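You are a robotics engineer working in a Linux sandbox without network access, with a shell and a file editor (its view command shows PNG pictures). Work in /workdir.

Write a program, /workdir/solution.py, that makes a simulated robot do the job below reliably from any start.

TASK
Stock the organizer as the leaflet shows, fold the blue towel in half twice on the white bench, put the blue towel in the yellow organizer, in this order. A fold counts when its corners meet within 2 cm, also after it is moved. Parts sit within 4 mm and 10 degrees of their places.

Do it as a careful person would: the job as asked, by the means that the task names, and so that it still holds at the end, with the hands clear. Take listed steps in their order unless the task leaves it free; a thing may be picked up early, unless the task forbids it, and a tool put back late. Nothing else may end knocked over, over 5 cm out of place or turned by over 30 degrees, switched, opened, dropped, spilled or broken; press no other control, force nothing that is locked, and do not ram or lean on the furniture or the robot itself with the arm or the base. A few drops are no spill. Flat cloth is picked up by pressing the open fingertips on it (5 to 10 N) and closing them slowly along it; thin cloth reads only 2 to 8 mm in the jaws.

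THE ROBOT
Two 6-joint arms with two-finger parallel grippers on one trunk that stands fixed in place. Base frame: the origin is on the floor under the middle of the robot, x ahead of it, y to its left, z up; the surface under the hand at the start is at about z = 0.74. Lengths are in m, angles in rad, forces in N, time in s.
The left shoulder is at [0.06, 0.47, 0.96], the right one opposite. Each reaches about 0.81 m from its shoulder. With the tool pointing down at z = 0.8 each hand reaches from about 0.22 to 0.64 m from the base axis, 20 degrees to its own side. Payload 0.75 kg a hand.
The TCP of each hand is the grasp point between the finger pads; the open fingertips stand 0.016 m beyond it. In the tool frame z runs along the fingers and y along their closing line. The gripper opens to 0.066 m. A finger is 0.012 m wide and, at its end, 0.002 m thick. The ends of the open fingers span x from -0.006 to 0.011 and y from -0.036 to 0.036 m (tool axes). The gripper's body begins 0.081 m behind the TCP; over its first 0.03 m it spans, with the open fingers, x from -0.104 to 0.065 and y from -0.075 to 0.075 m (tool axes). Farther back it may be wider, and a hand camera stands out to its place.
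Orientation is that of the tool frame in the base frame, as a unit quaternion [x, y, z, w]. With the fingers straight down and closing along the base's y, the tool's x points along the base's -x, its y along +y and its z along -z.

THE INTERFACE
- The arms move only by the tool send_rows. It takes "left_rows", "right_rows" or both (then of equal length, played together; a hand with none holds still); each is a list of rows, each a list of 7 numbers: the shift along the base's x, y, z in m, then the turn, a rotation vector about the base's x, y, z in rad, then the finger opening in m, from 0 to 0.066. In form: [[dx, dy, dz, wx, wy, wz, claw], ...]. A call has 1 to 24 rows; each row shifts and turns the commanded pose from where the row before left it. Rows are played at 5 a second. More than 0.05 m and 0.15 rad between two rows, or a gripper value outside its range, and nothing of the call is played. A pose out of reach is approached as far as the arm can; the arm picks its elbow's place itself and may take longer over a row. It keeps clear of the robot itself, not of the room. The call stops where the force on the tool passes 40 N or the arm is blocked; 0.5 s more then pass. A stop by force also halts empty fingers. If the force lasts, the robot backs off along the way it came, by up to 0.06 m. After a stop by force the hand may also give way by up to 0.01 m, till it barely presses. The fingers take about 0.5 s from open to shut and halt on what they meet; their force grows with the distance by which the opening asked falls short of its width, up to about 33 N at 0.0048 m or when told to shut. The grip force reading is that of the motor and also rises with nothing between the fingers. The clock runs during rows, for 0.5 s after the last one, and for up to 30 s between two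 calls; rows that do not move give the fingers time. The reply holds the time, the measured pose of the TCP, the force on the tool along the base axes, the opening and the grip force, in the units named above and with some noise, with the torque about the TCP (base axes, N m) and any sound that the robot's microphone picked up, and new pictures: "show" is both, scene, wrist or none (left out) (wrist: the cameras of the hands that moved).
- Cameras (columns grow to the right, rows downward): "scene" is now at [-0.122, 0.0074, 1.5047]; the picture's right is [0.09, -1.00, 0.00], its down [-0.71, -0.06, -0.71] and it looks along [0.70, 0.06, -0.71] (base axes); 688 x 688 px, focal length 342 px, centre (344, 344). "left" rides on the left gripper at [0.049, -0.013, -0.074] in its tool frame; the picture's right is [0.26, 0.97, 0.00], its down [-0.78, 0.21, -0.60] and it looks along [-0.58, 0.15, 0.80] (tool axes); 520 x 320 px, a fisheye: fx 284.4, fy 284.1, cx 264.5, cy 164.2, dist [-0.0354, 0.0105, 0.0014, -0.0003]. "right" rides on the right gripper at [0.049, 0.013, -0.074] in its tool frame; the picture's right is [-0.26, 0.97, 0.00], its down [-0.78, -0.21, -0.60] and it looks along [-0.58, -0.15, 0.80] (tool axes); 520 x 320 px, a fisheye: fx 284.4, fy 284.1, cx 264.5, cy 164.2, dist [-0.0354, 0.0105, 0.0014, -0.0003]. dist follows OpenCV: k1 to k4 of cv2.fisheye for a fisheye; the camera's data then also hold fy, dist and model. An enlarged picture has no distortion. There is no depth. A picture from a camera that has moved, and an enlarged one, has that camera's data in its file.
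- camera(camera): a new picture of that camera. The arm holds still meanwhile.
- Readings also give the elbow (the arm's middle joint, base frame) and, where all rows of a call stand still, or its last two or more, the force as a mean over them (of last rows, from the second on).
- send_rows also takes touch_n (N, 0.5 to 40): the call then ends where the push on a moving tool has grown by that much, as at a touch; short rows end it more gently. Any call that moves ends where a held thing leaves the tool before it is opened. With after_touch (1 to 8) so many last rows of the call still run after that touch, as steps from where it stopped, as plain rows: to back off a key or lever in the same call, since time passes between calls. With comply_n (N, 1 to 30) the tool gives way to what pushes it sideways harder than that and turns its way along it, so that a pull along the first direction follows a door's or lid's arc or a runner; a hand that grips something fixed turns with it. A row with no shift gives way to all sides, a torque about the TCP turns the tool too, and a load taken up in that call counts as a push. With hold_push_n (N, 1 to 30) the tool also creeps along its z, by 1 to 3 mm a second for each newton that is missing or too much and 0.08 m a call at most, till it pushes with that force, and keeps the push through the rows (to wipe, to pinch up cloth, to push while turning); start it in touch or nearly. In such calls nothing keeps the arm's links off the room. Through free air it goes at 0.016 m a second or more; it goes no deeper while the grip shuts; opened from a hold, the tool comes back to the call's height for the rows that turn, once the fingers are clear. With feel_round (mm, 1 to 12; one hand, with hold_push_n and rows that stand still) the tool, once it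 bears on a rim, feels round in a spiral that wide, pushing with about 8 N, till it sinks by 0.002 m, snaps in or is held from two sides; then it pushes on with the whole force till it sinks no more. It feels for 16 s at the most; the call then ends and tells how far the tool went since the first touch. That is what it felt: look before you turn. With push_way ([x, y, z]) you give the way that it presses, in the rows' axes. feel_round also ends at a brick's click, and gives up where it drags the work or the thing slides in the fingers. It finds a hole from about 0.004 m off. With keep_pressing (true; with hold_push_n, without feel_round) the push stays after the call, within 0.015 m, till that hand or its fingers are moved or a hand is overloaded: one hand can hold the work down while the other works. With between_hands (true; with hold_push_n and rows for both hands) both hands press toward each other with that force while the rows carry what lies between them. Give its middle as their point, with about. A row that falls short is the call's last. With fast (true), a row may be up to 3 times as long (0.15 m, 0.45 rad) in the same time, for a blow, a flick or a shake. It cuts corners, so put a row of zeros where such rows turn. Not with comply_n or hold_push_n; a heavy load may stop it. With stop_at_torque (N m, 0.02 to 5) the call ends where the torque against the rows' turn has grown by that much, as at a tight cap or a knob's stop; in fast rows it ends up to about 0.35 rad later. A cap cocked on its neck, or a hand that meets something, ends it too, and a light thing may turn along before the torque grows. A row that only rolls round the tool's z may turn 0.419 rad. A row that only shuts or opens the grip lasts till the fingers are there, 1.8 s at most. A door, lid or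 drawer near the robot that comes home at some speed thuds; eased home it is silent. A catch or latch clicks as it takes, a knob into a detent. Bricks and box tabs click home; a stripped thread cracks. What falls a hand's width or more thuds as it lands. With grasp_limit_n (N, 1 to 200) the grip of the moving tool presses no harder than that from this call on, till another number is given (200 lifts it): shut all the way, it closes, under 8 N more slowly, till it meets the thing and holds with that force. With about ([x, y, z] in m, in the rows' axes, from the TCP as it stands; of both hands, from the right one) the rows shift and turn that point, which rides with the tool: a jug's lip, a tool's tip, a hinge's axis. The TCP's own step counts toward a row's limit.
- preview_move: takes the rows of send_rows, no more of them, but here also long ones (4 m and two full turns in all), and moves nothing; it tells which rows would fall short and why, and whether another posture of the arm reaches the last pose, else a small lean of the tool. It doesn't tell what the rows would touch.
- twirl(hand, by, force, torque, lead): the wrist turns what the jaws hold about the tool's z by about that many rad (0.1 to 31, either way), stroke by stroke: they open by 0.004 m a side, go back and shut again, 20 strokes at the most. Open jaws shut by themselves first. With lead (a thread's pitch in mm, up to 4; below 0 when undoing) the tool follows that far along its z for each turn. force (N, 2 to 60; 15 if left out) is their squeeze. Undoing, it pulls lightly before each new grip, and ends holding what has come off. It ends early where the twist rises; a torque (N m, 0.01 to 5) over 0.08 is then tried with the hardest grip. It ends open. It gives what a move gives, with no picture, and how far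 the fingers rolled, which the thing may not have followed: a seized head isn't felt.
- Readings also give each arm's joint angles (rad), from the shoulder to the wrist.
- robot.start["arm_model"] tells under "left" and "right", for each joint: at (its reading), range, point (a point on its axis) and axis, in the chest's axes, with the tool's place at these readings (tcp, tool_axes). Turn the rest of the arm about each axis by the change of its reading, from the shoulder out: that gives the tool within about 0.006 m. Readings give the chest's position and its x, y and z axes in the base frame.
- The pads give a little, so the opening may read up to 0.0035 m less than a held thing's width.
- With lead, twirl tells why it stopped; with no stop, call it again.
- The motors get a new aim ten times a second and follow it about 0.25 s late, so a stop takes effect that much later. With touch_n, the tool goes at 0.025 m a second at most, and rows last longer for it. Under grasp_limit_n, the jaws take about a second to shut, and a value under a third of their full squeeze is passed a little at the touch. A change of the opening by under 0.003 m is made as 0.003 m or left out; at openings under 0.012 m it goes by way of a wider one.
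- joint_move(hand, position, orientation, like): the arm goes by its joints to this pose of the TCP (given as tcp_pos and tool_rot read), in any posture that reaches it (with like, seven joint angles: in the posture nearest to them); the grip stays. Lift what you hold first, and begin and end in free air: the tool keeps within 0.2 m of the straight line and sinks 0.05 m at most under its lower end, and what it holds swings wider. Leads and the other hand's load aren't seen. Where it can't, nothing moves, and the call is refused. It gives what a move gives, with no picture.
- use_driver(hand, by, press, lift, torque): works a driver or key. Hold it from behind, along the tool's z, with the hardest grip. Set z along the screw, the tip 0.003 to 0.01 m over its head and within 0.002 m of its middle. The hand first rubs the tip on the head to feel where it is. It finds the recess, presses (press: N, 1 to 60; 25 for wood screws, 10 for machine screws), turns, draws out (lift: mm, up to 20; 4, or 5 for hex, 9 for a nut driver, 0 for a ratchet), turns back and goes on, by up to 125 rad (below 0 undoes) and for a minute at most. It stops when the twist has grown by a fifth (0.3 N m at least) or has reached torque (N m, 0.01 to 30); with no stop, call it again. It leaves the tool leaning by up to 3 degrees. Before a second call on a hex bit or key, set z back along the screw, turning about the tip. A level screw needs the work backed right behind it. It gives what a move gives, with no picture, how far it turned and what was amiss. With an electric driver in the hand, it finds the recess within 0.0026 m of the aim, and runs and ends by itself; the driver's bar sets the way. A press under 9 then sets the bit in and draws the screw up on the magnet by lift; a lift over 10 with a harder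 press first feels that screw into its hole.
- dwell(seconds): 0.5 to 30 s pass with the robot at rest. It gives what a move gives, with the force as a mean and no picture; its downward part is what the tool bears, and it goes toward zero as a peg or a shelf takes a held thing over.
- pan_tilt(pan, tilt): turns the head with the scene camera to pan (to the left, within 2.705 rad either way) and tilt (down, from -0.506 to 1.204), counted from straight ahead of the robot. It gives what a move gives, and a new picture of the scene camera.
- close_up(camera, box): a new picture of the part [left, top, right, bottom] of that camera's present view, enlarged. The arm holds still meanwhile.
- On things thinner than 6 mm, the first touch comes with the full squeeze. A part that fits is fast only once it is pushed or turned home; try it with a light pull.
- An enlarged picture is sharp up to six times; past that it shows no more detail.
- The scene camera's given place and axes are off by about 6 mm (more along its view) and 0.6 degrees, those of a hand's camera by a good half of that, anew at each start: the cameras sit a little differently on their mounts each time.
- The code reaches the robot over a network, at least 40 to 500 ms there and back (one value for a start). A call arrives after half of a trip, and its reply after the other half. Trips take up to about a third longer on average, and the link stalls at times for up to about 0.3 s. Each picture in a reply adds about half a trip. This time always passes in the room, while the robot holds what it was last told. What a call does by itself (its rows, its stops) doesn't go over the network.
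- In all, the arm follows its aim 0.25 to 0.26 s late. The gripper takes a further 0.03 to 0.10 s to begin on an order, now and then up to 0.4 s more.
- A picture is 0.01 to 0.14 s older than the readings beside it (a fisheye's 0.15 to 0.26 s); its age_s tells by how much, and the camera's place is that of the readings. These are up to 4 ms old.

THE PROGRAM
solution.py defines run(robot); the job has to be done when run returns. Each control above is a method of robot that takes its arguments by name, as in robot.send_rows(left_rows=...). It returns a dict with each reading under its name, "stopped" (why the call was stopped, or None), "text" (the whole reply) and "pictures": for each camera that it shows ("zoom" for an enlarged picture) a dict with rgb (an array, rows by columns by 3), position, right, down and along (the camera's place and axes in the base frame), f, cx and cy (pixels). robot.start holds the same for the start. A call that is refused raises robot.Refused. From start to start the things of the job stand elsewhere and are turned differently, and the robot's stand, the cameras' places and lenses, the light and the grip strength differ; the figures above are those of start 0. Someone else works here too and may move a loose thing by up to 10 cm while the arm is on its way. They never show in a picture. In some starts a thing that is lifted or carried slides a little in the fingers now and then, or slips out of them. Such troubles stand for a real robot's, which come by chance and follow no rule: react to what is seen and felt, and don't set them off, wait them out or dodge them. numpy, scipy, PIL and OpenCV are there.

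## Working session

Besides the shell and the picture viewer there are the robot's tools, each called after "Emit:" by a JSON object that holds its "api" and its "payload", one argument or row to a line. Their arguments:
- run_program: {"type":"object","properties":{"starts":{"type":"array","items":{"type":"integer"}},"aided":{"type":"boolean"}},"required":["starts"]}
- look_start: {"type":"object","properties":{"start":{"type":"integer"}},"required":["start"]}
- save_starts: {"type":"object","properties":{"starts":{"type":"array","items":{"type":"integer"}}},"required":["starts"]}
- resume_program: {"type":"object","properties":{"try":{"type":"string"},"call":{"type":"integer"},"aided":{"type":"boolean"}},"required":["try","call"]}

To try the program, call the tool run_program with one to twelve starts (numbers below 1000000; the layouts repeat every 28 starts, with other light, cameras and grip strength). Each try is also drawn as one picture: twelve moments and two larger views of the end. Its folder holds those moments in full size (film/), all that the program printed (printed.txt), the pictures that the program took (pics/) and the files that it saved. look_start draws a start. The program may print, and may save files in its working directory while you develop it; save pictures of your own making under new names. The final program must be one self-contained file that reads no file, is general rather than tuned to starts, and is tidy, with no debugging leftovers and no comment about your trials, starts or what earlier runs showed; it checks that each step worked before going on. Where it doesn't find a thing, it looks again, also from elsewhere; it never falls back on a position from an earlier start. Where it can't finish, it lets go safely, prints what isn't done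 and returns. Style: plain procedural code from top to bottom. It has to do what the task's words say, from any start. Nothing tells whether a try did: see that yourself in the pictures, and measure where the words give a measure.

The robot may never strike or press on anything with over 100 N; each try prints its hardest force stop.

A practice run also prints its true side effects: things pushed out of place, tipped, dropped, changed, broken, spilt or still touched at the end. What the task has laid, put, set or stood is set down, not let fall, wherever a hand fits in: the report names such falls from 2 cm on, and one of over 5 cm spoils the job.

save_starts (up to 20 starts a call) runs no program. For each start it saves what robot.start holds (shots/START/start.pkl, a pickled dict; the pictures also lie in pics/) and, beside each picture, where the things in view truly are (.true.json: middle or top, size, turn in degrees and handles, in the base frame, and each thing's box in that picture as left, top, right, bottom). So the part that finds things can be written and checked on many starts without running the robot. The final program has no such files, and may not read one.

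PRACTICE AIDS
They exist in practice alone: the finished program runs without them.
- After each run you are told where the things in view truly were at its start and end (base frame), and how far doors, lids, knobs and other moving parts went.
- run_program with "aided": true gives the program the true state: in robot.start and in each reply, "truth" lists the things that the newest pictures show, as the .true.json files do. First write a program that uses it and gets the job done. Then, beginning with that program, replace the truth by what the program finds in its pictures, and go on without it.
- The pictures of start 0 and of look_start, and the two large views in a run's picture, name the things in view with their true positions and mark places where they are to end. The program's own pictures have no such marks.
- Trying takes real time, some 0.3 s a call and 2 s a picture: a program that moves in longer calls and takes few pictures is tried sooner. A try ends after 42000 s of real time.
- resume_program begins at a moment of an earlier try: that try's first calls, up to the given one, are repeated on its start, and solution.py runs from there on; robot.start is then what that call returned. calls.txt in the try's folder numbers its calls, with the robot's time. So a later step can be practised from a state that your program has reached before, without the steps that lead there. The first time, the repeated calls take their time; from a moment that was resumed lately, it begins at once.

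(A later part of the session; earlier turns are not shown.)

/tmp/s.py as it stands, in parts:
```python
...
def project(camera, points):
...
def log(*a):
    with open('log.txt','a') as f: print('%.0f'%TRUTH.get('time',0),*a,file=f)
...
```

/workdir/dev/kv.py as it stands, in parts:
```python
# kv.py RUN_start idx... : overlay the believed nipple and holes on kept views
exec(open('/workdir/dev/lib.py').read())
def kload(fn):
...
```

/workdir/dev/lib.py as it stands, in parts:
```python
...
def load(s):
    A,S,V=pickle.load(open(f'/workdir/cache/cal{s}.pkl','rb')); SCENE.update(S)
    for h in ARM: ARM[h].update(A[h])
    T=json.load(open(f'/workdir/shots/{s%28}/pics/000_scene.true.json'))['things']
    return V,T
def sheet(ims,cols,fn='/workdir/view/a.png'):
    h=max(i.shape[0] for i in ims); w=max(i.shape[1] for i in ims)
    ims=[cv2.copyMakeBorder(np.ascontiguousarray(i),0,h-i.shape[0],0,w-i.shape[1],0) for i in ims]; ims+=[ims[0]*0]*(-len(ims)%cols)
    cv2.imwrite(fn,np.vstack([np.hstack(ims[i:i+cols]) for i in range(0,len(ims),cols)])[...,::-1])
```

```bash
cd /workdir; cat dev/p1_core.py
```

```text
import cv2
import numpy as np
from scipy.optimize import least_squares
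from scipy.spatial import cKDTree
from scipy.spatial.transform import Rotation

# ---------------------------------------------------------------- the robot and the bench

BENCH = 0.74
SHOULDER = {'left': np.array([0.06, 0.47, 0.96]), 'right': np.array([0.06, -0.47, 0.96])}
SIDE = {'left': 1, 'right': -1}
UPPER_ARM, BEND, FOREARM, HAND = np.hypot(0.0595, 0.3), np.arctan2(0.0595, 0.3), 0.3, 0.1998
REACH = 0.59                 # the farthest that the wrist is sent from the shoulder
TIP = 0.016                  # the fingertips beyond the TCP
OPEN = 0.066
DOWN = np.diag([-1.0, 1.0, -1.0])
UP = np.array([0.0, 0.0, 1.0])

# What is known of each arm (readings, friction state, calibration) and of the scene camera.
ARM = {hand: {'slack': np.zeros(6), 'grip': OPEN, 'error': np.zeros(14)} for hand in SHOULDER}
SCENE = {'error': np.zeros(6)}


class GiveUp(Exception):
    """A step can't be finished."""


# ---------------------------------------------------------------- geometry

def rot(vector):
    return Rotation.from_rotvec(vector).as_matrix()


def rot_y(angle):
    return rot(np.multiply.outer(angle, [0, 1, 0]).reshape(-1, 3)).reshape(np.shape(angle) + (3, 3))


def rot_z(angle):
    return rot(np.multiply.outer(angle, [0, 0, 1]).reshape(-1, 3)).reshape(np.shape(angle) + (3, 3))


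def norm(vectors):
    return np.linalg.norm(vectors, axis=-1)


def unit(vectors):
    return vectors / np.maximum(norm(vectors), 1e-12)[..., None]


def wrap(angle):
    return (angle + np.pi) % (2 * np.pi) - np.pi


def bearing(vector):
    return np.arctan2(vector[1], vector[0])


def heading(angle):
    return np.array([np.cos(angle), np.sin(angle)])


def at(point, z):
    return np.array([point[0], point[1], z])


def tool(yaw, tilt=0.0):
    """Fingers down, closing across the heading yaw, their tips tilted toward that heading."""
    return rot_z(yaw) @ rot_y(-tilt) @ DOWN


def turn_between(a, b):
    return Rotation.from_matrix(b @ a.T).as_rotvec()


def yaw_of(hand, pose):
    """The hand's yaw, counted so that it lies within the wrist's range round the arm's own bearing."""
    outward = bearing(pose[0] - HAND * pose[1][:, 2] - SHOULDER[hand])
    return outward + wrap(bearing(pose[1][:, 1]) - np.pi / 2 - outward)


def line(hand, start, end, step=0.035, turn=0.13):
    """Poses between two poses, without the first, with the wrist going straight."""
    wrist, swing = start[0] - HAND * start[1][:, 2], yaw_of(hand, end) - yaw_of(hand, start)
    shift, lean = end[0] - HAND * end[1][:, 2] - wrist, turn_between(start[1], rot_z(-swing) @ end[1])
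    count = max(1, int(np.ceil(max(norm(end[0] - start[0]) / step, np.hypot(swing, norm(lean)) / turn))))
    shares = np.arange(1, count + 1) / count
    turned = rot_z(swing * shares) @ rot(np.outer(shares, lean)) @ start[1]
    return list(zip(wrist + np.outer(shares, shift) + HAND * turned[..., 2], turned))


# ---------------------------------------------------------------- the arm's model

def forward(hand, q):
    upper = rot_z(q[0]) @ rot_y(q[1])
    fore = upper @ rot_y(q[2])
    axes = fore @ rot_z(q[3]) @ rot_y(q[4]) @ rot_z(q[5])
    return SHOULDER[hand] + upper @ [0.0595, 0, 0.3] + FOREARM * fore[:, 2] + HAND * axes[:, 2], axes


def inverse(hand, position, axes):
    """The joint angles for a pose, or for many."""
    wrist = position - HAND * axes[..., 2] - SHOULDER[hand]
    fold = np.arccos(np.clip((norm(wrist) ** 2 - UPPER_ARM ** 2 - FOREARM ** 2) / (2 * UPPER_ARM * FOREARM), -1, 1))
    waist = np.arctan2(wrist[..., 1], wrist[..., 0])
    pitch = (np.arctan2(norm(wrist[..., :2]), wrist[..., 2]) + fold
             - np.arctan2(FOREARM * np.sin(fold), UPPER_ARM + FOREARM * np.cos(fold)))
    rest = np.swapaxes(rot_z(waist) @ rot_y(pitch), -1, -2) @ axes
    return np.stack([waist, pitch - fold - BEND, fold + BEND, np.arctan2(rest[..., 1, 2], rest[..., 0, 2]),
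                     np.arccos(np.clip(rest[..., 2, 2], -1, 1)), np.arctan2(rest[..., 2, 1], -rest[..., 2, 0])], -1)


def reaches(hand, position, axes, reach=REACH):
    span = norm(position - HAND * axes[..., 2] - SHOULDER[hand])
    q = np.abs(inverse(hand, position, axes))
    return (0.16 < span) & (span < reach) & (q[..., 3] < 1.6) & (0.25 < q[..., 4]) & (q[..., 4] < 2.08) & (q[..., 5] < 2.9)


def joint_error(q, error):
    """How far the joints truly are from their readings: an offset each, and a sag under the arm's weight."""
    upper, fore, hand = np.sin([q[1] + BEND, q[1] + q[2], q[1] + q[2] + q[4]])
    sag = error[12:14] * [(upper + 0.7 * fore + 0.15 * hand) / 1.5 - 0.8, fore + 0.2 * hand - 1]
    return error[:6] + [0, sag[0], sag[1], 0, 0, 0]


def true_pose(hand, read, error):
    q = inverse(hand, *read)
    return forward(hand, q + joint_error(q, error))


def read_joints(hand, pose):
    """The joint readings at which the tool truly has this pose."""
    q, error = inverse(hand, *pose), ARM[hand]['error']
    return q - joint_error(q - joint_error(q, error), error)


def lead(q, slack):
    """How far the command has to run ahead of the joints, slack being the way (-1 to 1) they last went."""
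    out = UPPER_ARM * np.sin(q[1] + BEND) + FOREARM * np.sin(q[1] + q[2]) + HAND * np.sin(q[1] + q[2] + q[4])
    band = np.array([0.002, np.interp(out, [0.3, 0.4, 0.55], [0.013, 0.016, 0.02]), 0.007, 0.002, 0.002, 0.001])
    return slack * band + [0, np.interp(out, [0.35, 0.55], [0, -0.016]), 0, 0, 0, 0]


def tcp(hand):
    return true_pose(hand, ARM[hand]['read'], ARM[hand]['error'])


# ---------------------------------------------------------------- cameras

def given_camera(picture):
    camera = dict(picture, pos=np.array(picture['position']))
    camera['axes'] = np.column_stack([picture['right'], picture['down'], picture['along']])
    return camera


def scene_camera(picture, error):
    camera = given_camera(picture)
    camera.update(pos=camera['pos'] + error[:3], axes=rot(error[3:]) @ camera['axes'])
    return camera


def hand_camera(picture, hand, read, error):
    camera = given_camera(picture)
    position, axes = true_pose(hand, read, error)
    camera.update(pos=position + axes @ ((camera['pos'] - read[0]) @ read[1] + error[6:9]),
                  axes=axes @ rot(error[9:12]) @ read[1].T @ camera['axes'])
    return camera


def lens(camera, angle):
    return 1 + sum(k * angle ** (2 * i + 2) for i, k in enumerate(camera['dist']))


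def project(camera, points):
    local = (points - camera['pos']) @ camera['axes']
    if 'dist' in camera:
        radius = np.maximum(norm(local[..., :2]), 1e-9)
        angle = np.arctan2(radius, local[..., 2])
        scale = angle * lens(camera, angle) / radius
    else:
        scale = 1 / np.maximum(local[..., 2], 1e-6)
    return local[..., :2] * scale[..., None] * [camera['f'], camera.get('fy', camera['f'])] + [camera['cx'], camera['cy']]


def rays(camera, pixels):
    flat = (np.asarray(pixels) - [camera['cx'], camera['cy']]) / [camera['f'], camera.get('fy', camera['f'])]
    depth = np.ones(flat.shape[:-1])
    if 'dist' in camera:
        angle = bent = np.maximum(norm(flat), 1e-9)
        for _ in range(6):
            angle = bent / lens(camera, angle)
        depth = bent / np.tan(angle)
    return unit(np.concatenate([flat, depth[..., None]], -1)) @ camera['axes'].T


def on_level(origin, directions, z=BENCH):
    return origin + directions * ((z - origin[2]) / np.minimum(directions[..., 2], -0.05))[..., None]


def sample(camera, points, image=None, outside=0):
    """The picture's values where these points (a grid) appear in it."""
    pixels = project(camera, points).astype(np.float32)
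    return cv2.remap(camera['rgb'] if image is None else image, pixels[..., 0], pixels[..., 1], cv2.INTER_LINEAR,
                     borderValue=outside)


def level_grid(middle, half, pitch, z=BENCH):
    steps = np.arange(-half, half, pitch)
    return np.stack(np.broadcast_arrays(middle[0] + steps[:, None], middle[1] + steps[None], z), -1)


def box_around(camera, points):
    pixels = project(camera, np.asarray(points))
    size = camera['rgb'].shape[1::-1]
    low, high = np.clip(pixels.min(0), 0, np.subtract(size, 12)), np.clip(pixels.max(0), 12, size)
    return [int(low[0]), int(low[1]), int(max(high[0], low[0] + 12)), int(max(high[1], low[1] + 12))]


def scene_zoom(robot, middle, half):
    """An enlarged picture of the scene camera round a point."""
    camera = scene_camera(SCENE['picture'], SCENE['error'])
    corners = [middle + half * (a * camera['axes'][:, 0] + b * camera['axes'][:, 1]) for a in (-1, 1) for b in (-1, 1)]
    picture = note(robot.close_up(camera='scene', box=box_around(camera, corners)))['pictures']['zoom']
    return scene_camera(picture, SCENE['error'])


def hand_view(robot, hand):
    picture = note(robot.camera(camera=hand))['pictures'][hand]
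    return hand_camera(picture, hand, ARM[hand]['read'], ARM[hand]['error'])


def mounted(camera, pose):
    """A hand's camera in the tool's axes."""
    return dict(camera, pos=(camera['pos'] - pose[0]) @ pose[1], axes=pose[1].T @ camera['axes'])


def covered(camera, clouds, margin=0):
    """The pixels that the hulls of these clouds of points cover."""
    mask = np.zeros(camera['rgb'].shape[:2], np.uint8)
    for cloud in clouds:
        cv2.fillConvexPoly(mask, cv2.convexHull(np.clip(project(camera, cloud), -2000, 3000).round().astype(np.int32)), 1)
    return cv2.dilate(mask, np.ones((2 * margin + 1,) * 2))


# ---------------------------------------------------------------- moving

def note(reply):
    for hand, arm in ARM.items():
        if hand + '_tcp_pos' in reply:
            arm['read'] = np.array(reply[hand + '_tcp_pos']), Rotation.from_quat(reply[hand + '_tool_rot']).as_matrix()
            arm['width'] = reply[hand + '_grip_width']
            arm['force'] = np.array(reply[hand + '_wrist_force'])
    return reply


def send(robot, commands, grips, **options):
    """Plays each hand's list of command poses, the first of which is where its command stands."""
    rows = {hand: [] for hand in commands}
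    for k in range(1, len(next(iter(commands.values())))):
        steps = {hand: np.r_[poses[k][0] - poses[k - 1][0], turn_between(poses[k - 1][1], poses[k][1])]
                 for hand, poses in commands.items()}
        parts = int(max(max(norm(s[:3]) / 0.049, norm(s[3:]) / 0.147) for s in steps.values())) + 1
        for hand, step in steps.items():
            rows[hand] += [[*map(float, step / parts), float(grips[hand][k - 1])]] * parts
    count = len(next(iter(rows.values())))
    for first in range(0, count, 24):
        asked = {hand + '_rows': rows[hand][first:first + 24] for hand in rows}
        asked.update({name: value for name, value in options.items() if name != 'show' or first + 24 >= count})
        reply = note(robot.send_rows(**asked))
        for hand in rows:
            ARM[hand]['grip'] = asked[hand + '_rows'][-1][6]
        if reply['stopped']:
            break
    return reply


def follow(robot, paths, grip=None, **options):
    """Moves each hand through its true poses, with the command leading the joints by their friction."""
    count = max(map(len, paths.values()))
    commands, grips = {}, {}
    for hand, path in paths.items():
        arm = ARM[hand]
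        q = inverse(hand, *arm['read'])
        commands[hand] = [forward(hand, q + lead(q, arm['slack']))]
        for pose in path + path[-1:] * (count - len(path)):
            before, q = q, read_joints(hand, pose)
            arm['slack'] = np.clip(arm['slack'] + (q - before) / 0.0015, -1, 1)
            commands[hand].append(forward(hand, q + lead(q, arm['slack'])))
        grips[hand] = np.broadcast_to(arm['grip'] if grip is None else grip, count)
    return send(robot, commands, grips, **options)


def move(robot, hand, position, axes, step=0.035, **options):
    return follow(robot, {hand: line(hand, tcp(hand), (np.array(position, float), axes), step)}, **options)


def move_through(robot, hand, poses, step=0.035, **options):
    path = [tcp(hand)]
    for pose in poses:
        path += line(hand, path[-1], pose, step)
    return follow(robot, {hand: path[1:]}, **options)


def settle(robot, hand, position, axes, within=0.0015, tries=3):
    """Corrects what is left of a move."""
    for _ in range(tries):
        if norm(tcp(hand)[0] - position) < within:
            break
        move(robot, hand, position, axes)


def hold_still(robot, hand, grips, **options):
    """Rows that move only the fingers."""
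    still = [ARM[hand]['read']] * (len(grips) + 1)
    return send(robot, {hand: still}, {hand: grips}, **options)


def parked(hand):
    """A pose in which the arm hides nothing of the bench from the scene camera."""
    return np.array([0.22, 0.72 * SIDE[hand], 1.02]), tool(0.7 * SIDE[hand])


# ---------------------------------------------------------------- calibration on the bench's scratches

def scratches(camera, middle, half):
    """The scratches near a point: for each its ray in the camera's axes, then numbers for its shade and direction."""
    grid = level_grid(middle, half, 0.001)
    colour = cv2.GaussianBlur(sample(camera, grid).astype(np.float32), (0, 0), 0.8) + 1
    grey = colour.mean(2)
    bare = (np.ptp(colour, axis=2) < 0.33 * colour.max(2)) & (colour[..., 2] < 1.12 * colour[..., 0]) & (grey > 20)
    if bare.sum() < 1000:
        return np.zeros((0, 6))
    bare &= grey > 0.42 * np.percentile(grey[bare], 85)
    bare &= camera['pos'][2] - BENCH > 0.5 * norm(grid - camera['pos'])
    bare = cv2.erode(bare.astype(np.uint8), np.ones((7, 7)))
    contrast = np.log((grey + 0.5) / (cv2.medianBlur(np.clip(grey, 0, 255).astype(np.uint8), 17) + 1.0))
    found = []
    for shade, least in ((-1, 0.055), (1, 0.045)):
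        count, labels, stats, _ = cv2.connectedComponentsWithStats((shade * contrast > least).astype(np.uint8))
        for label in np.flatnonzero((stats[:, 4] >= 10) & (stats[:, 4] < 250)):
            left, top, width, height = stats[label, :4]
            cells = tuple(np.add(np.nonzero(labels[top:top + height, left:left + width] == label), [[top], [left]]))
            weights = shade * contrast[cells]
            if not bare[cells].all() or weights.max() < 1.5 * least:
                continue
            spread, ways = np.linalg.eigh(np.cov(grid[cells][:, :2].T, aweights=weights))
            if spread[0] < 0.0016 ** 2:
                ray = unit((weights @ grid[cells] / weights.sum() - camera['pos']) @ camera['axes'])
                length = min(np.sqrt(12 * spread[1]), 0.015)
                found.append([*ray, 0.05 * shade, *(0.8 * length * heading(2 * bearing(ways[:, 1])))])
    return np.array(found).reshape(-1, 6)


def laid_out(camera, marks):
    """The scratches' places on the bench, followed by their shades and directions."""
    return np.column_stack([on_level(camera['pos'], marks[:, :3] @ camera['axes'].T)[:, :2], marks[:, 3:]])


def finger_mask(pictures):
    """What stays dark in all of a hand's pictures."""
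    grey = np.percentile([picture['rgb'].max(2) for picture in pictures], 70, axis=0).astype(np.float32)
    dark, light = np.percentile(grey, [12, 70])
    return cv2.GaussianBlur(grey, (0, 0), 0.6) < (dark + light) / 2


FINGER_CORNERS = np.array([[0.0072, -0.0334, TIP], [0.0072, 0.0334, TIP]])


def fingertip_pixels(camera, read, mask):
    """Where the outermost corners of the open fingers are in a hand's picture."""
    pixels, tips = np.column_stack([columns, rows]), []
    for corner in FINGER_CORNERS:
        tip, back = project(camera, read[0] + np.array([corner, corner - [0.003, 0, 0.02]]) @ read[1].T)
        near = pixels[norm(pixels - tip) < 28]
        if len(near) < 20:
            return None
        height = near @ unit(tip - back)
        tips.append(near[height > height.max() - 0.7].mean(0))
    return np.array(tips)


def rough_error(hand, views, tree):
    """The joint offsets for the turn of the hand that lays most of its scratches on the scene camera's."""
    steps = np.radians(np.arange(-7.5, 7.6, 1.5))
    turns = Rotation.from_rotvec(np.stack(np.meshgrid(steps, steps, steps), -1).reshape(-1, 3)).as_matrix()
    score = np.zeros(len(turns))
    for picture, read, marks in views:
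        camera, waist = given_camera(picture), rot_z(inverse(hand, *read)[0])
        turned = waist @ turns @ waist.T
        origins = (read[0] + turned @ (camera['pos'] - read[0]))[:, None]
        ways = np.einsum('tij,nj->tni', turned @ camera['axes'], marks[:, :3])
        places = (origins + ways * (BENCH - origins[..., 2:]) / ways[..., 2:])[..., :2]
        looks = np.broadcast_to(marks[:, 3:], (len(turns), len(marks), 3))
        score += np.exp(-0.5 * (tree.query(np.concatenate([places, looks], -1))[0] / 0.008) ** 2).sum(1)
    read = views[0][1]
    waist = rot_z(inverse(hand, *read)[0])
    best = waist @ turns[np.argmax(score)] @ waist.T
    return np.r_[inverse(hand, read[0], best @ read[1]) - inverse(hand, *read), np.zeros(8)]


def fit_errors(scene_marks, views, tips):
    """Fits the errors of the scene camera and of both arms. Returns them, and each hand's count of matches."""
    def errors(x):
        return {'scene': x[:6], 'left': x[6:20], 'right': x[20:]}

    def mapped(x):
        return laid_out(scene_camera(SCENE['picture'], x[:6]), scene_marks)

    def seen(x):
        return np.vstack([laid_out(hand_camera(picture, hand, read, errors(x)[hand]), marks)
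                          for hand in ARM for picture, read, marks in views[hand]])

    def misfit(x):
        parts = [((seen(x) - mapped(x)[nearest])[matched, :2] / 0.0012).ravel(), x / usual]
        for hand in ARM:
            if tips[hand] is not None:
                picture, read, _ = views[hand][0]
                position, axes = true_pose(hand, read, errors(x)[hand])
                corners = project(hand_camera(picture, hand, read, errors(x)[hand]), position + FINGER_CORNERS @ axes.T)
                parts.append((corners - tips[hand]).ravel() / 0.8)
        return np.concatenate(parts)

    usual = np.r_[[0.006] * 3, [0.008] * 3, np.tile([0.05] * 6 + [0.003] * 3 + [0.005] * 3 + [0.01] * 2, 2)]
    tree = cKDTree(mapped(np.zeros(6)))
    x = np.concatenate([np.zeros(6)] + [rough_error(hand, views[hand], tree) for hand in ARM])
    for gate in (0.02, 0.014, 0.01, 0.007, 0.006, 0.005):
        gaps, nearest = cKDTree(mapped(x)).query(seen(x))
        matched = gaps < gate
        x = least_squares(misfit, x, loss='soft_l1', x_scale=usual, max_nfev=6).x
    close = norm((seen(x) - mapped(x)[nearest])[:, :2]) < 0.0015
    split = sum(len(marks) for _, _, marks in views['left'])
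    return errors(x), {'left': close[:split].sum(), 'right': close[split:].sum()}


# Poses (x, y, z, yaw, tilt) from which the left and the right hand look at the bench.
SURVEY = [((0.36, 0.47, 0.93, 0.0, 0.0), (0.36, -0.36, 0.95, 0.0, 0.0)),
          ((0.52, 0.55, 0.92, 0.2, 0.0), (0.44, -0.16, 0.95, 0.8, 0.0)),
          ((0.66, 0.60, 0.92, 0.3, 0.5), (0.42, 0.03, 0.94, 0.9, 0.4)),
          ((0.76, 0.52, 0.90, 0.0, 0.7), (0.38, 0.12, 0.92, 1.5, 0.55)),
          ((0.58, 0.58, 0.93, 1.0, 0.0), (0.36, -0.02, 0.96, -0.4, 0.0)),
          ((0.41, 0.60, 0.92, 1.2, 0.0), (0.32, -0.18, 0.94, 2.2, 0.0)),
          ((0.52, 0.38, 0.96, -0.2, -0.35), (0.50, -0.22, 0.95, 1.6, 0.0)),
          ((0.59, 0.42, 0.92, -0.8, 0.0), (0.62, -0.26, 0.95, 0.4, 0.35)),
          ((0.67, 0.36, 0.94, -0.15, 0.45), (0.66, -0.42, 0.95, 0.0, 0.5)),
          ((0.52, 0.25, 0.93, 0.8, 0.0), (0.57, -0.38, 0.95, -0.8, 0.0)),
          ((0.42, 0.12, 0.94, -0.8, 0.0), (0.50, -0.38, 0.97, 0.2, -0.35)),
          ((0.42, -0.03, 0.94, -0.9, 0.4), (0.45, -0.45, 0.95, -1.4, 0.0)),
          ((0.36, 0.30, 0.93, -1.6, 0.0), (0.38, -0.30, 0.95, 1.2, 0.0))]


def calibrate(robot):
    """Finds how far the arms and the cameras are from where they are read."""
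    follow(robot, {hand: line(hand, tcp(hand), parked(hand), 0.045) for hand in ARM})
    SCENE['picture'] = note(robot.pan_tilt(pan=0.08, tilt=0.85))['pictures']['scene']
    SCENE['bench'] = [scene_zoom(robot, np.array([0.55, y, BENCH]), 0.31) for y in (0.5, 0.05, -0.38)]
    scene_marks = np.vstack([scratches(camera, (0.58, y), 0.38) for camera, y in zip(SCENE['bench'], (0.5, 0.05, -0.38))])
    views = {hand: [] for hand in ARM}
    for shift in ([0, 0, 0], [-0.03, 0.04, 0.02], [-0.05, 0, 0]):
        for poses in SURVEY:
            goals = {hand: (np.add(pose[:3], shift), tool(*pose[3:])) for hand, pose in zip(ARM, poses)}
            follow(robot, {hand: line(hand, tcp(hand), goals[hand], 0.045) for hand in ARM})
            pictures = send(robot, {hand: [ARM[hand]['read']] * 2 for hand in ARM}, {hand: [OPEN] for hand in ARM},
                            show='wrist')['pictures']
            for hand in ARM:
                camera = given_camera(pictures[hand])
                marks = scratches(camera, camera['pos'] + 0.15 * camera['axes'][:, 2], 0.36)
                views[hand].append((pictures[hand], ARM[hand]['read'], marks))
        tips = {}
        for hand in ARM:
            ARM[hand]['fingers'] = finger_mask([view[0] for view in views[hand]])
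            tips[hand] = fingertip_pixels(given_camera(views[hand][0][0]), views[hand][0][1], ARM[hand]['fingers'])
        errors, matches = fit_errors(scene_marks, views, tips)
        if min(matches.values()) >= 30:
            break
    else:
        raise GiveUp('the hands could not be located over the bench')
    SCENE['error'] = errors['scene']
    SCENE['bench'] = [scene_camera(camera, SCENE['error']) for camera in SCENE['bench']]
    for hand in ARM:
        ARM[hand]['error'] = errors[hand]
        ARM[hand]['camera'] = mounted(hand_view(robot, hand), tcp(hand))
    return {hand: [hand_camera(picture, hand, read, errors[hand]) for picture, read, _ in views[hand]] for hand in ARM}
```

```bash
cd /workdir; cat runs/025_start2/log.txt | cut -c1-230; ls runs/025_start2 runs/025_start2/pics | head -120 | tr '\n' ' '; cat dev/lib.py
```

```text
20   pushed left [10, -192, -7] [10, 23, -6] [-8.1 14.   6.8]
26   slid [-3, -178] of [0, -219] turn 0.6
26 TOP 0 pair 0.38 [483, 173, 741, 479, 92, 765, 520, 56, 749, 653, 286, 741]
31    nip right 0.018 0.005 0.0 seen [-5, -2] skew 0.75 lean 0.78 c2[-1, -1, 7]
33     down [1, 1, 1]
36     closed right 0.0 c2[-11, -9, -5]
40    nip right 0.024 0.005 0.1 seen [6, 4] skew 0.75 lean 0.78 c2[-5, -4, -1]
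42     down [3, 0, 3]
44     closed right 0.0015 c2[-19, -10, -4]
48    nip left 0.024 0.005 0.0 seen [-1, 1] skew 0.00 lean 0.18 c3[2, 1, -1]
50     down [2, 1, -1]
58     closed left 0.0018 c3[0, -1, 7]
63    curtain [317, 288, 794, 293, 8, 775, 281, -11, 1111, 300, 266, 1119] [0.0018, 0.0014]
63   side [337, 326, 278] assumed 0.333 0.297
63   SWAP
66    taut [255, 291, 764, 265, 10, 747, 264, -16, 1081, 282, 275, 1090] [0.002, 0.0015]
66   force [  9.6 -17.7   7.2] [-3.4 -2.2 -5.2] [270]
69    half [296, 293, 746, 283, 3, 741, 478, -16, 910, 499, 273, 925] [0.0018, 0.0014]
71    back [295, 294, 746, 283, 3, 741, 356, -11, 853, 389, 284, 857] [0.0029, 0.0015]
73   STOP stopped in row 3 (right hand): the force on the tool passed its limit at 40 N (the reading
73    low [295, 294, 746, 283, 3, 741, 338, -9, 833, 367, 279, 839] [0.0014, 0.0014]
76   STOP stopped in row 8 (right hand): the held thing left the tool; the commanded pose is now the
76   down [11, -11, 2] [22, -7, 15]
81 TOP 1 F1 17,5 0.5 [285, 300, 744, 283, 13, 741, 279, 30, 742, 284, 302, 749]
81 FOLD1 [-4, 17, 1, -1, 2, 5] {'centre': [0.369, 0.159, 0.742], 'top_z': 0.754, 'lies_open': 0.5}
81 FOLD2 share 0.5
85    nip left 0.03 0.008 0.12 seen [2, -1] skew 0.00 lean 0.00 c0[-89, -2, 2]
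87     down [0, -1, 0]
91     closed left 0.0039 c0[-83, 14, -7]
92    f2 [290, 280, 786, 283, 13, 741, 279, 30, 742, 287, 276, 799] [0.0022, 0.022]
94    f2 [303, 206, 871, 283, 13, 741, 279, 30, 742, 301, 203, 876] [0.0022, 0.022]
96    f2 [287, 54, 822, 283, 13, 741, 279, 29, 742, 303, 27, 823] [0.0022, 0.022]
98    f2 [296, 18, 758, 283, 13, 741, 278, 29, 743, 304, -1, 750] [0.0022, 0.022]
99    f2 [290, 13, 744, 283, 12, 741, 278, 28, 743, 294, -5, 742] [0.0022, 0.022]
106 TOP 2 F2 36 0.25 [287, 11, 744, 283, 12, 741, 278, 28, 743, 292, -5, 741]
106 FOLD2 [4, -1, 3, 0, 0, 0, -5, 16, 2, 9, -17, 0] {'centre': [0.368, 0.074, 0.746], 'top_z': 0.767, 'lies_open': 0.25}
112     down [0, 1, 3]
126     closed right 0.0042 c3[-13, -13, 3]
126   arm 0.07761046536921246
128    carry [375, 74, 994, 347, 113, 759, 351, 110, 747, 383, 79, 985] [0.0223, 0.0041]
143 TOP 3 T 237 0.36 [460, -297, 756, 535, -73, 742, 555, -93, 741, 474, -290, 745]
143 PUT [0, 0, 0, 75, 224, -14, 95, 204, -15, 14, 7, -11] {'name': 'blue towel', 'centre': [0.582, -0.196, 0.76], 'corners': [[0.467, -0.296, 0.756], [0.598, -0.289, 0.77], [0.67, -0.071, 0.761], [0.542, -0.072, 0.742]], 'top_z': 
runs/025_start2: calls.txt film film.png log.txt pics printed.txt solution.py top00.pkl top00.png top01.pkl top01.png top02.pkl top02.png top03.pkl top03.png w000_curtain.pkl w001_taut.pkl w002_half.pkl w003_back.pkl w004_low.pkl w005_f2.pkl w006_f2.pkl w007_f2.pkl w008_f2.pkl w009_f2.pkl w010_carry.pkl  runs/025_start2/pics: 000_left.json 000_left.png 000_right.json 000_right.png 000_scene.json 000_scene.png 002_scene.json 002_scene.png 003_left.json 003_left.png 004_right.json 004_right.png 005_zoom.json 005_zoom.png 006_zoom.json 006_zoom.png 007_zoom.json 007_zoom.png 010_left.json 010_left.png 010_scene.json 010_scene.png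 014_zoom.json 014_zoom.png 015_zoom.json 015_zoom.png 016_right.json 016_right.png 021_right.json 021_right.png 025_right.json 025_right.png 029_right.json 029_right.png 031_left.json 031_left.png 037_left.json 037_left.png 042_zoom.json 042_zoom.png 044_zoom.json 044_zoom.png 045_left.json 045_left.png 045_right.json 045_right.png 047_zoom.json 047_zoom.png 049_zoom.json 049_zoom.png 050_left.json 050_left.png 050_right.json 050_right.png 051_zoom.json 051_zoom.png 052_left.json 052_left.png 052_right.json 052_right.png 058_zoom.json 058_zoom.png 059_zoom.json 059_zoom.png 060_left.json 060_left.png 065_left.json 065_left.png 068_zoom.json 068_zoom.png 070_zoom.json 070_zoom.png 072_zoom.json 072_zoom.png 075_zoom.json 075_zoom.png 077_zoom.json 077_zoom.png 082_zoom.json 082_zoom.png 083_right.json 083_right.png 088_right.json 088_right.png 090_zoom.json 090_zoom.png 099_zoom.json 099_zoom.png import sys,pickle,glob,json
exec(open('/workdir/dev/p1_core.py').read()); exec(open('/workdir/dev/p2_see.py').read()); exec(open('/workdir/dev/p3_stock.py').read())
np.set_printoptions(precision=4,suppress=True,linewidth=200)
def load(s):
    A,S,V=pickle.load(open(f'/workdir/cache/cal{s}.pkl','rb')); SCENE.update(S)
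    for h in ARM: ARM[h].update(A[h])
    T=json.load(open(f'/workdir/shots/{s%28}/pics/000_scene.true.json'))['things']
    return V,T
def sheet(ims,cols,fn='/workdir/view/a.png'):
    h=max(i.shape[0] for i in ims); w=max(i.shape[1] for i in ims)
    ims=[cv2.copyMakeBorder(np.ascontiguousarray(i),0,h-i.shape[0],0,w-i.shape[1],0) for i in ims]; ims+=[ims[0]*0]*(-len(ims)%cols)
    cv2.imwrite(fn,np.vstack([np.hstack(ims[i:i+cols]) for i in range(0,len(ims),cols)])[...,::-1])
```

```bash
cd /workdir; cat > dev/wv.py <<'E'
# wv.py RUN tags size cols [starts]: montage of dumped scene views with truth corners
import sys; exec(open('/workdir/dev/lib.py').read())
run,tags,size,cols=sys.argv[1],sys.argv[2].split(','),int(sys.argv[3]),int(sys.argv[4]); starts=sys.argv[5].split(',') if len(sys.argv)>5 else ['*']
ims=[]
for s in starts:
  for fn in sorted(glob.glob(f'/workdir/runs/{run}_start{s}/w*.pkl')):
    d=pickle.load(open(fn,'rb'))
    if d['tag'] not in tags: continue
    im=d['cam']['rgb'].copy()
    for k,p in enumerate(project(d['cam'],d['tc'])): cv2.circle(im,tuple(int(v) for v in p),7,(255,0,0),2); cv2.putText(im,str(k),(int(p[0])+8,int(p[1])),0,0.9,(255,0,0),2)
    im=cv2.resize(im,(size,size*im.shape[0]//im.shape[1]),interpolation=cv2.INTER_AREA)
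    cv2.putText(im,fn.split('start')[1].replace('.pkl',''),(3,14),0,0.45,(0,255,0),1); ims.append(im)
print(len(ims)); sheet(ims,cols)
E
python3 dev/wv.py 025 taut 320 5
```

```text
7
```

View /workdir/view/a.png

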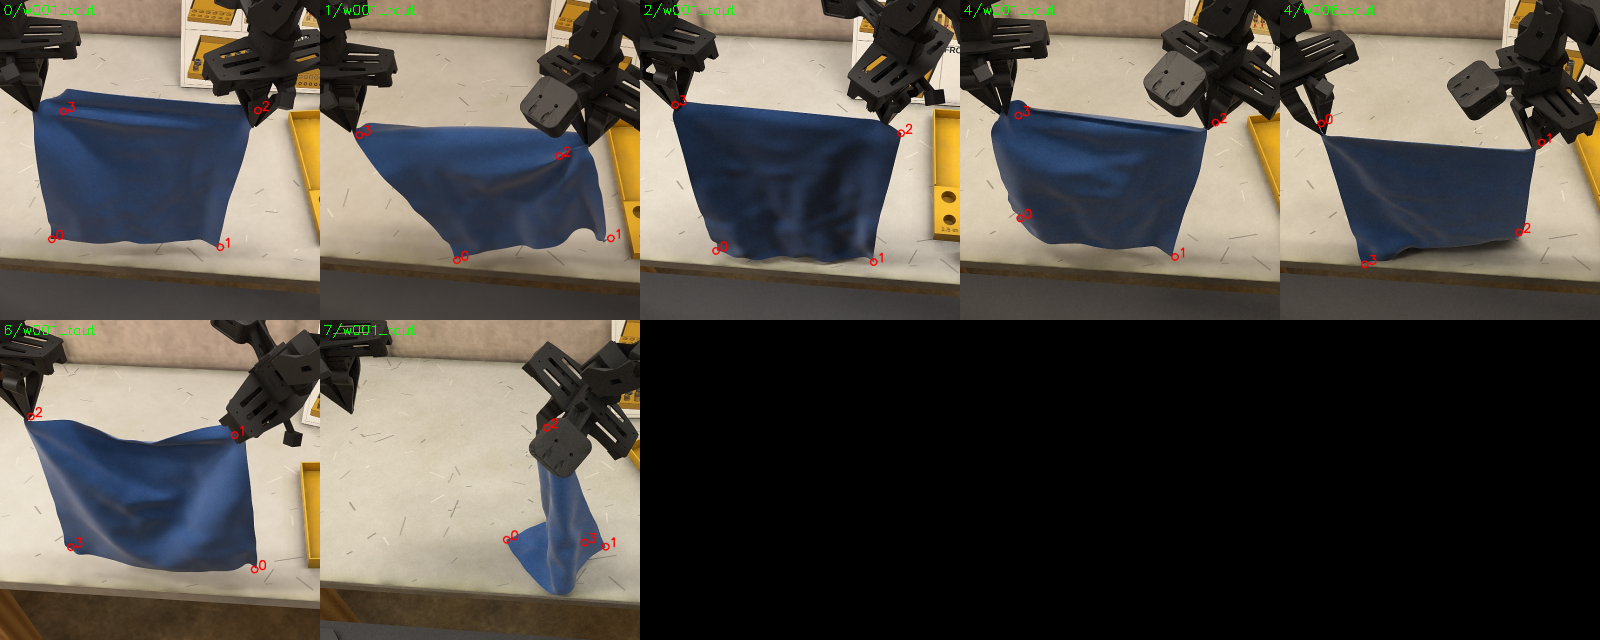

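```bash
cd /workdir; cat > /tmp/m.py <<'E'
exec(open('/workdir/dev/lib.py').read())
import sys
ims=[]
for n in sys.argv[3:]:
    im=cv2.imread(f'/workdir/runs/{sys.argv[1]}/pics/{n}.png')[...,::-1].copy(); im=(255*(im/255.)**0.7).astype(np.uint8)
    if 'zoom' in n: im=cv2.resize(im,(520,520*im.shape[0]//im.shape[1]),interpolation=cv2.INTER_AREA)[100:420]
    im=np.ascontiguousarray(im); cv2.putText(im,n,(3,14),0,0.5,(255,0,0),1); ims.append(im)
sheet(ims,int(sys.argv[2]))
E
cp /tmp/m.py dev/pm.py; python3 dev/pm.py 025_start2 3 031_left 037_left 045_left 050_left 052_left 060_left 029_right 050_right 052_right
```

```text
(no output)
```

View /workdir/view/a.png

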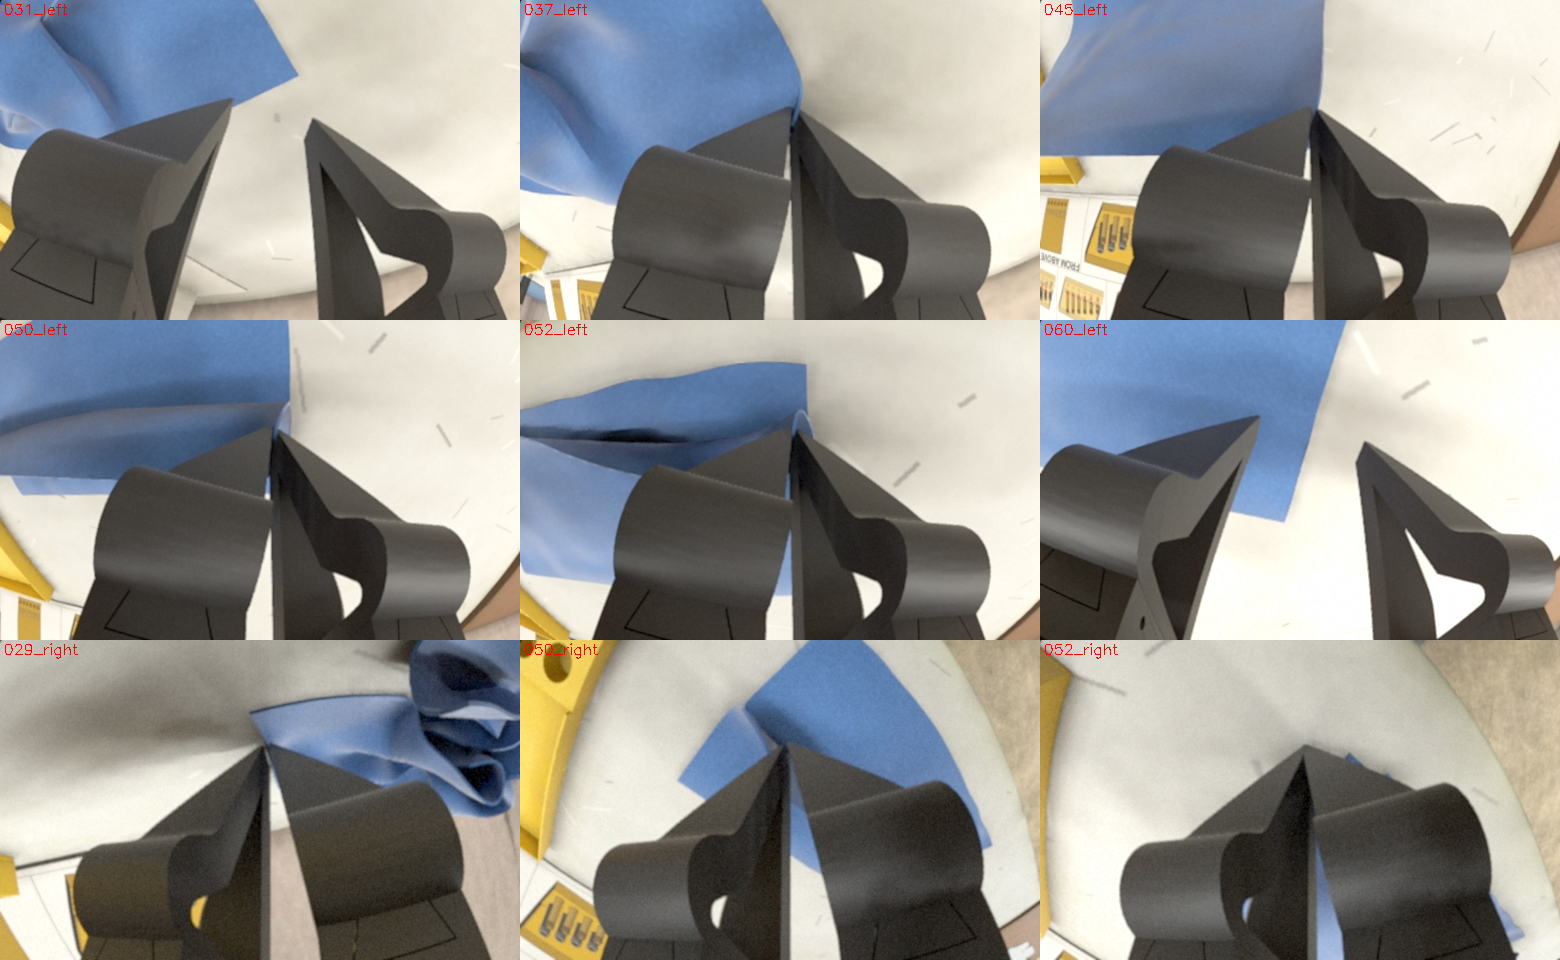

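```bash
cd /workdir; python3 - <<'E'
import re,glob
rows=[]
for fn in sorted(glob.glob('runs/025_start*/log.txt')):
    L=open(fn).read().split('\n')
    for i,l in enumerate(L):
        m=re.search(r'nip (\w+) ([\d.]+) ([\d.]+) ([\d.]+) seen (\[.*?\]) skew ([\d.]+) lean ([\d.]+) (c\d\[.*\])',l)
        if m:
            c=[x for x in L[i+1:i+6] if 'closed' in x]; d=[x for x in L[i+1:i+6] if 'down' in x]
            if not c: continue
            w=re.search(r'closed \w+ ([\d.]+) (c.*)',c[0])
            dt=int(c[0].split()[0])-int(d[0].split()[0])
            rows.append((float(m[2]),float(m[3]),float(m[4]),fn[14],m[1][0],m[6],m[7],m[8].replace(' ',''),w[1],w[2].replace(' ',''),d[0].split('down ')[1].replace(' ',''),dt))
for r in sorted(rows):
    if float(r[5])<0.6: print(*r)
E
grep -h "STOP\|slid\|pushed" runs/025_start3/log.txt runs/025_start7/log.txt runs/025_start4/log.txt | cut -c1-150 | head -20
```

```text
0.018 0.005 0.0 1 l 0.00 0.00 c2[1,-2,-1] 0.0 c2[17,-18,-7] [0,0,1] 3
0.018 0.005 0.0 6 l 0.00 0.00 c3[5,2,-1] 0.0 c3[5,15,-7] [3,-3,1] 8
0.018 0.005 0.0 7 l 0.00 0.00 c2[-18,32,6] 0.0 c2[-23,15,0] [2,-2,-1] 8
0.018 0.005 0.05 7 l 0.00 0.00 c0[7,1,1] 0.0004 c0[10,13,-5] [2,-1,-2] 8
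0.018 0.005 0.05 7 l 0.00 0.00 c2[-20,27,2] 0.0022 c2[-21,17,8] [0,1,-1] 7
0.018 0.005 0.05 9 l 0.00 0.00 c0[12,43,-1] 0.003 c0[4,37,-5] [2,-1,0] 8
0.018 0.005 0.1 1 l 0.00 0.00 c2[4,0,-1] 0.0008 c2[8,-7,-4] [0,-1,1] 8
0.018 0.005 0.1 9 l 0.00 0.00 c3[72,16,-1] 0.0 c3[62,30,-8] [0,0,-1] 8
0.018 0.012 0.0 0 r 0.00 0.00 c2[-1,-1,21] 0.002 c2[-8,2,17] [-1,1,0] 8
0.018 0.012 0.0 3 l 0.00 0.00 c0[1,3,5] 0.0002 c0[-5,14,-2] [2,1,0] 9
0.018 0.012 0.05 6 l 0.50 0.40 c2[0,0,-1] 0.0 c2[12,-10,-11] [-7,2,22] 2
0.018 0.012 0.05 7 l 0.00 0.00 c2[-18,32,27] 0.0 c2[-20,23,2] [1,-1,-1] 3
0.018 0.012 0.05 7 l 0.00 0.00 c2[1,-2,-1] 0.0 c2[-3,-12,-7] [1,-1,-2] 5
0.018 0.012 0.1 0 l 0.00 0.00 c2[5,-2,-1] 0.001 c2[6,-4,0] [0,-1,-1] 8
0.024 0.005 0.0 0 l 0.00 0.00 c2[8,-2,-1] 0.0 c2[7,-17,-6] [0,0,-1] 9
0.024 0.005 0.0 1 l 0.00 0.00 c1[-2,-6,-1] 0.0023 c1[-2,-5,-2] [3,-4,0] 8
0.024 0.005 0.0 2 l 0.00 0.18 c3[2,1,-1] 0.0018 c3[0,-1,7] [2,1,-1] 8
0.024 0.005 0.0 3 l 0.00 0.00 c1[3,-5,-1] 0.0015 c1[5,-7,7] [1,0,1] 8
0.024 0.005 0.0 3 l 0.00 0.00 c2[11,43,2] 0.0022 c2[-7,26,-3] [3,-2,1] 3
0.024 0.005 0.05 0 l 0.00 0.00 c2[0,-2,-1] 0.002 c2[-10,-2,18] [1,-1,-2] 8
0.024 0.005 0.05 1 l 0.00 0.00 c0[-1,-1,0] 0.0019 c0[2,2,9] [-1,0,-1] 8
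0.024 0.005 0.05 3 l 0.00 0.00 c2[-18,42,2] 0.0027 c2[-27,18,-6] [4,-1,1] 3
0.024 0.005 0.1 3 l 0.00 0.00 c2[-37,-4,20] 0.0023 c2[-27,-15,3] [0,0,1] 3
0.024 0.005 0.1 4 l 0.00 0.00 c0[0,-3,6] 0.0019 c0[-2,-7,15] [-1,1,1] 9
0.024 0.005 0.1 8 l 0.00 0.00 c1[21,21,21] 0.0026 c1[9,19,-5] [0,1,-2] 8
0.024 0.012 0.0 1 l 0.00 0.00 c2[0,-2,-1] 0.0 c2[19,-20,-7] [1,-3,1] 8
0.024 0.012 0.0 4 l 0.00 0.00 c0[4,1,0] 0.0 c0[-3,7,-7] [2,-1,1] 5
0.024 0.012 0.0 6 l 0.00 0.00 c1[2,-2,-1] 0.0025 c1[4,-1,-4] [1,-1,2] 9
0.024 0.012 0.0 8 l 0.00 0.00 c2[-2,-2,1] 0.0021 c2[2,0,13] [4,-1,-1] 13
0.024 0.012 0.0 8 l 0.00 0.00 c2[4,-1,-1] 0.0 c2[5,-20,-1] [1,-1,-1] 8
0.024 0.012 0.05 1 l 0.00 0.00 c2[-20,27,27] 0.0023 c2[-29,15,4] [1,0,-1] 8
0.024 0.012 0.05 6 l 0.00 0.00 c3[0,1,-1] 0.0023 c3[-1,0,-1] [1,0,0] 9
0.024 0.012 0.05 6 l 0.50 0.50 c2[0,0,-1] 0.0019 c2[3,-10,4] [-1,1,0] 2
0.024 0.012 0.1 4 l 0.00 0.00 c2[-26,50,16] 0.0027 c2[-31,34,-4] [1,-1,1] 9
0.024 0.012 0.1 4 r 0.00 0.00 c1[0,-6,-1] 0.0016 c1[0,-6,10] [0,1,0] 5
0.024 0.012 0.1 4 r 0.00 0.00 c2[1,-2,-1] 0.0017 c2[0,-7,6] [1,0,0] 9
0.024 0.012 0.1 6 l 0.00 0.00 c1[-23,14,18] 0.0025 c1[-31,6,-5] [1,0,2] 8
0.024 0.012 0.1 7 l 0.00 0.00 c2[5,-3,-1] 0.0 c2[7,-10,-7] [1,0,-1] 9
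0.024 0.012 0.1 8 r 0.00 0.00 c2[-1,-3,6] 0.0018 c2[-1,0,4] [0,1,0] 4
0.024 0.012 0.1 9 l 0.00 0.00 c1[-23,20,9] 0.0 c1[-24,7,1] [0,0,-1] 4
0.024 0.012 0.1 9 l 0.00 0.00 c3[0,6,-1] 0.0 c3[-1,9,-7] [-1,0,0] 8
0.03 0.005 0.0 4 r 0.00 0.00 c1[1,-6,-1] 0.0 c1[-24,-14,-4] [1,0,0] 9
0.03 0.005 0.0 6 l 0.50 0.34 c2[3,-3,-1] 0.0 c2[21,-7,-2] [3,0,1] 8
0.03 0.005 0.0 6 r 0.25 0.36 c1[-5,-2,-1] 0.0021 c1[-7,2,-1] [2,2,0] 8
0.03 0.005 0.05 0 r 0.00 0.00 c2[-1,0,20] 0.002 c2[1,-1,20] [-1,0,0] 9
0.03 0.005 0.05 7 l 0.00 0.00 c2[0,-2,-1] 0.0026 c2[-4,-1,0] [1,-1,-2] 8
0.03 0.005 0.05 8 r 0.00 0.42 c2[-3,5,0] 0.0018 c2[-2,0,22] [0,-1,-1] 5
0.03 0.005 0.1 1 l 0.00 0.00 c0[-2,-4,-1] 0.0 c0[-6,3,-2] [0,-2,0] 4
0.03 0.005 0.1 1 l 0.50 0.56 c3[10,-7,-1] 0.0023 c3[8,-14,-1] [0,0,0] 8
0.03 0.005 0.1 7 l 0.00 0.00 c2[-2,-7,-1] 0.0 c2[1,-8,-6] [2,-2,0] 3
0.03 0.005 0.1 9 l 0.00 0.00 c1[-29,14,7] 0.0025 c1[-31,0,8] [4,2,-1] 8
0.03 0.005 0.1 9 l 0.00 0.00 c2[2,-7,-1] 0.0 c2[5,-6,-16] [0,0,0] 4
0.03 0.008 0.12 2 l 0.00 0.00 c0[-89,-2,2] 0.0039 c0[-83,14,-7] [0,-1,0] 4
0.03 0.012 0.0 3 l 0.00 0.00 c0[2,1,10] 0.0018 c0[3,-3,20] [0,-1,0] 8
0.03 0.012 0.0 4 l 0.00 0.00 c0[0,-3,-1] 0.0019 c0[5,-3,20] [1,-1,1] 9
0.03 0.012 0.0 7 l 0.00 0.00 c0[1,0,0] 0.002 c0[9,-3,13] [3,-2,-1] 8
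0.03 0.012 0.0 7 r 0.00 0.08 c2[1,1,1] 0.002 c2[1,1,13] [0,2,0] 13
0.03 0.012 0.0 8 l 0.00 0.00 c3[2,-2,-1] 0.0023 c3[2,2,1] [-1,0,-1] 9
0.03 0.012 0.0 9 l 0.00 0.00 c0[10,-73,-1] 0.0038 c0[-9,-48,-10] [1,-1,2] 4
0.03 0.012 0.05 3 l 0.00 0.00 c0[-4,-4,8] 0.0018 c0[2,2,15] [0,1,0] 8
0.03 0.012 0.05 3 l 0.00 0.00 c0[1,2,9] 0.0012 c0[-2,1,14] [0,0,1] 9
0.03 0.012 0.05 3 l 0.00 0.00 c3[26,25,-1] 0.0 c3[55,43,-9] [1,0,0] 3
0.03 0.012 0.05 9 l 0.00 0.00 c3[-3,2,-1] 0.0025 c3[-3,1,-1] [0,0,-1] 9
0.03 0.012 0.1 1 r 0.00 0.00 c2[4,-29,11] 0.0019 c2[-11,-21,4] [1,2,2] 9
0.03 0.012 0.1 3 l 0.00 0.00 c3[29,27,-1] 0.0025 c3[39,40,-5] [1,0,1] 8
0.03 0.012 0.1 3 l 0.25 0.14 c3[12,6,-1] 0.002 c3[8,18,0] [-4,1,0] 8
0.03 0.012 0.1 4 r 0.00 0.00 c1[-1,-4,2] 0.0016 c1[0,-4,5] [0,0,-1] 2
0.03 0.012 0.1 9 l 0.00 0.00 c2[-1,-1,-1] 0.0018 c2[-4,0,4] [-1,-1,-1] 4
17   STOP stopped in row 6 (left hand): the force on the tool passed its limit at 40 N (the readings
17   pushed left [6, -40, -4] [5, 260, -3] [ 6.1 -5.8 -3.3]
22   slid [-1, -28] of [0, -306] turn 0.6
111   STOP stopped in row 2 (left hand): the held thing left the tool; the commanded pose is now the 
117   STOP stopped in row 3 (left hand): the force on the tool passed its limit at 40 N (the readings
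139   STOP stopped in row 4 (left hand): the held thing left the tool; the commanded pose is now the 
19   STOP stopped in row 16 (left hand): the force on the tool passed its limit at 40 N (the reading
19   pushed left [5, -229, -3] [8, 70, -2] [ 17.7 -22.6  -2. ]
25   slid [75, -182] of [0, -340] turn 0.7
110   STOP stopped in row 5 (left hand): the held thing left the tool; the commanded pose is now the 
138   STOP stopped in row 2 (left hand): the held thing left the tool; the commanded pose is now the 
175   STOP stopped in row 2 (left hand): the held thing left the tool; the commanded pose is now the 
186   STOP stopped in row 2 (left hand): the held thing left the tool; the commanded pose is now the 
20   pushed left [4, -172, -5] [5, 5, -5] [ 6.9 -4.   3.1]
28   slid [33, -157] of [0, -180] turn 0.2
105   STOP stopped in row 4 (left hand): the held thing left the tool; the commanded pose is now the 
133   STOP stopped in row 2 (right hand): the held thing left the tool; the commanded pose is now the
154   STOP stopped in row 2 (left hand): the held thing left the tool; the commanded pose is now the 
178   STOP stopped in row 3 (right hand): the force on the tool passed its limit at 40 N (the reading
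185   STOP stopped in row 2 (right hand): the force on the tool passed its limit at 40 N (the reading
```

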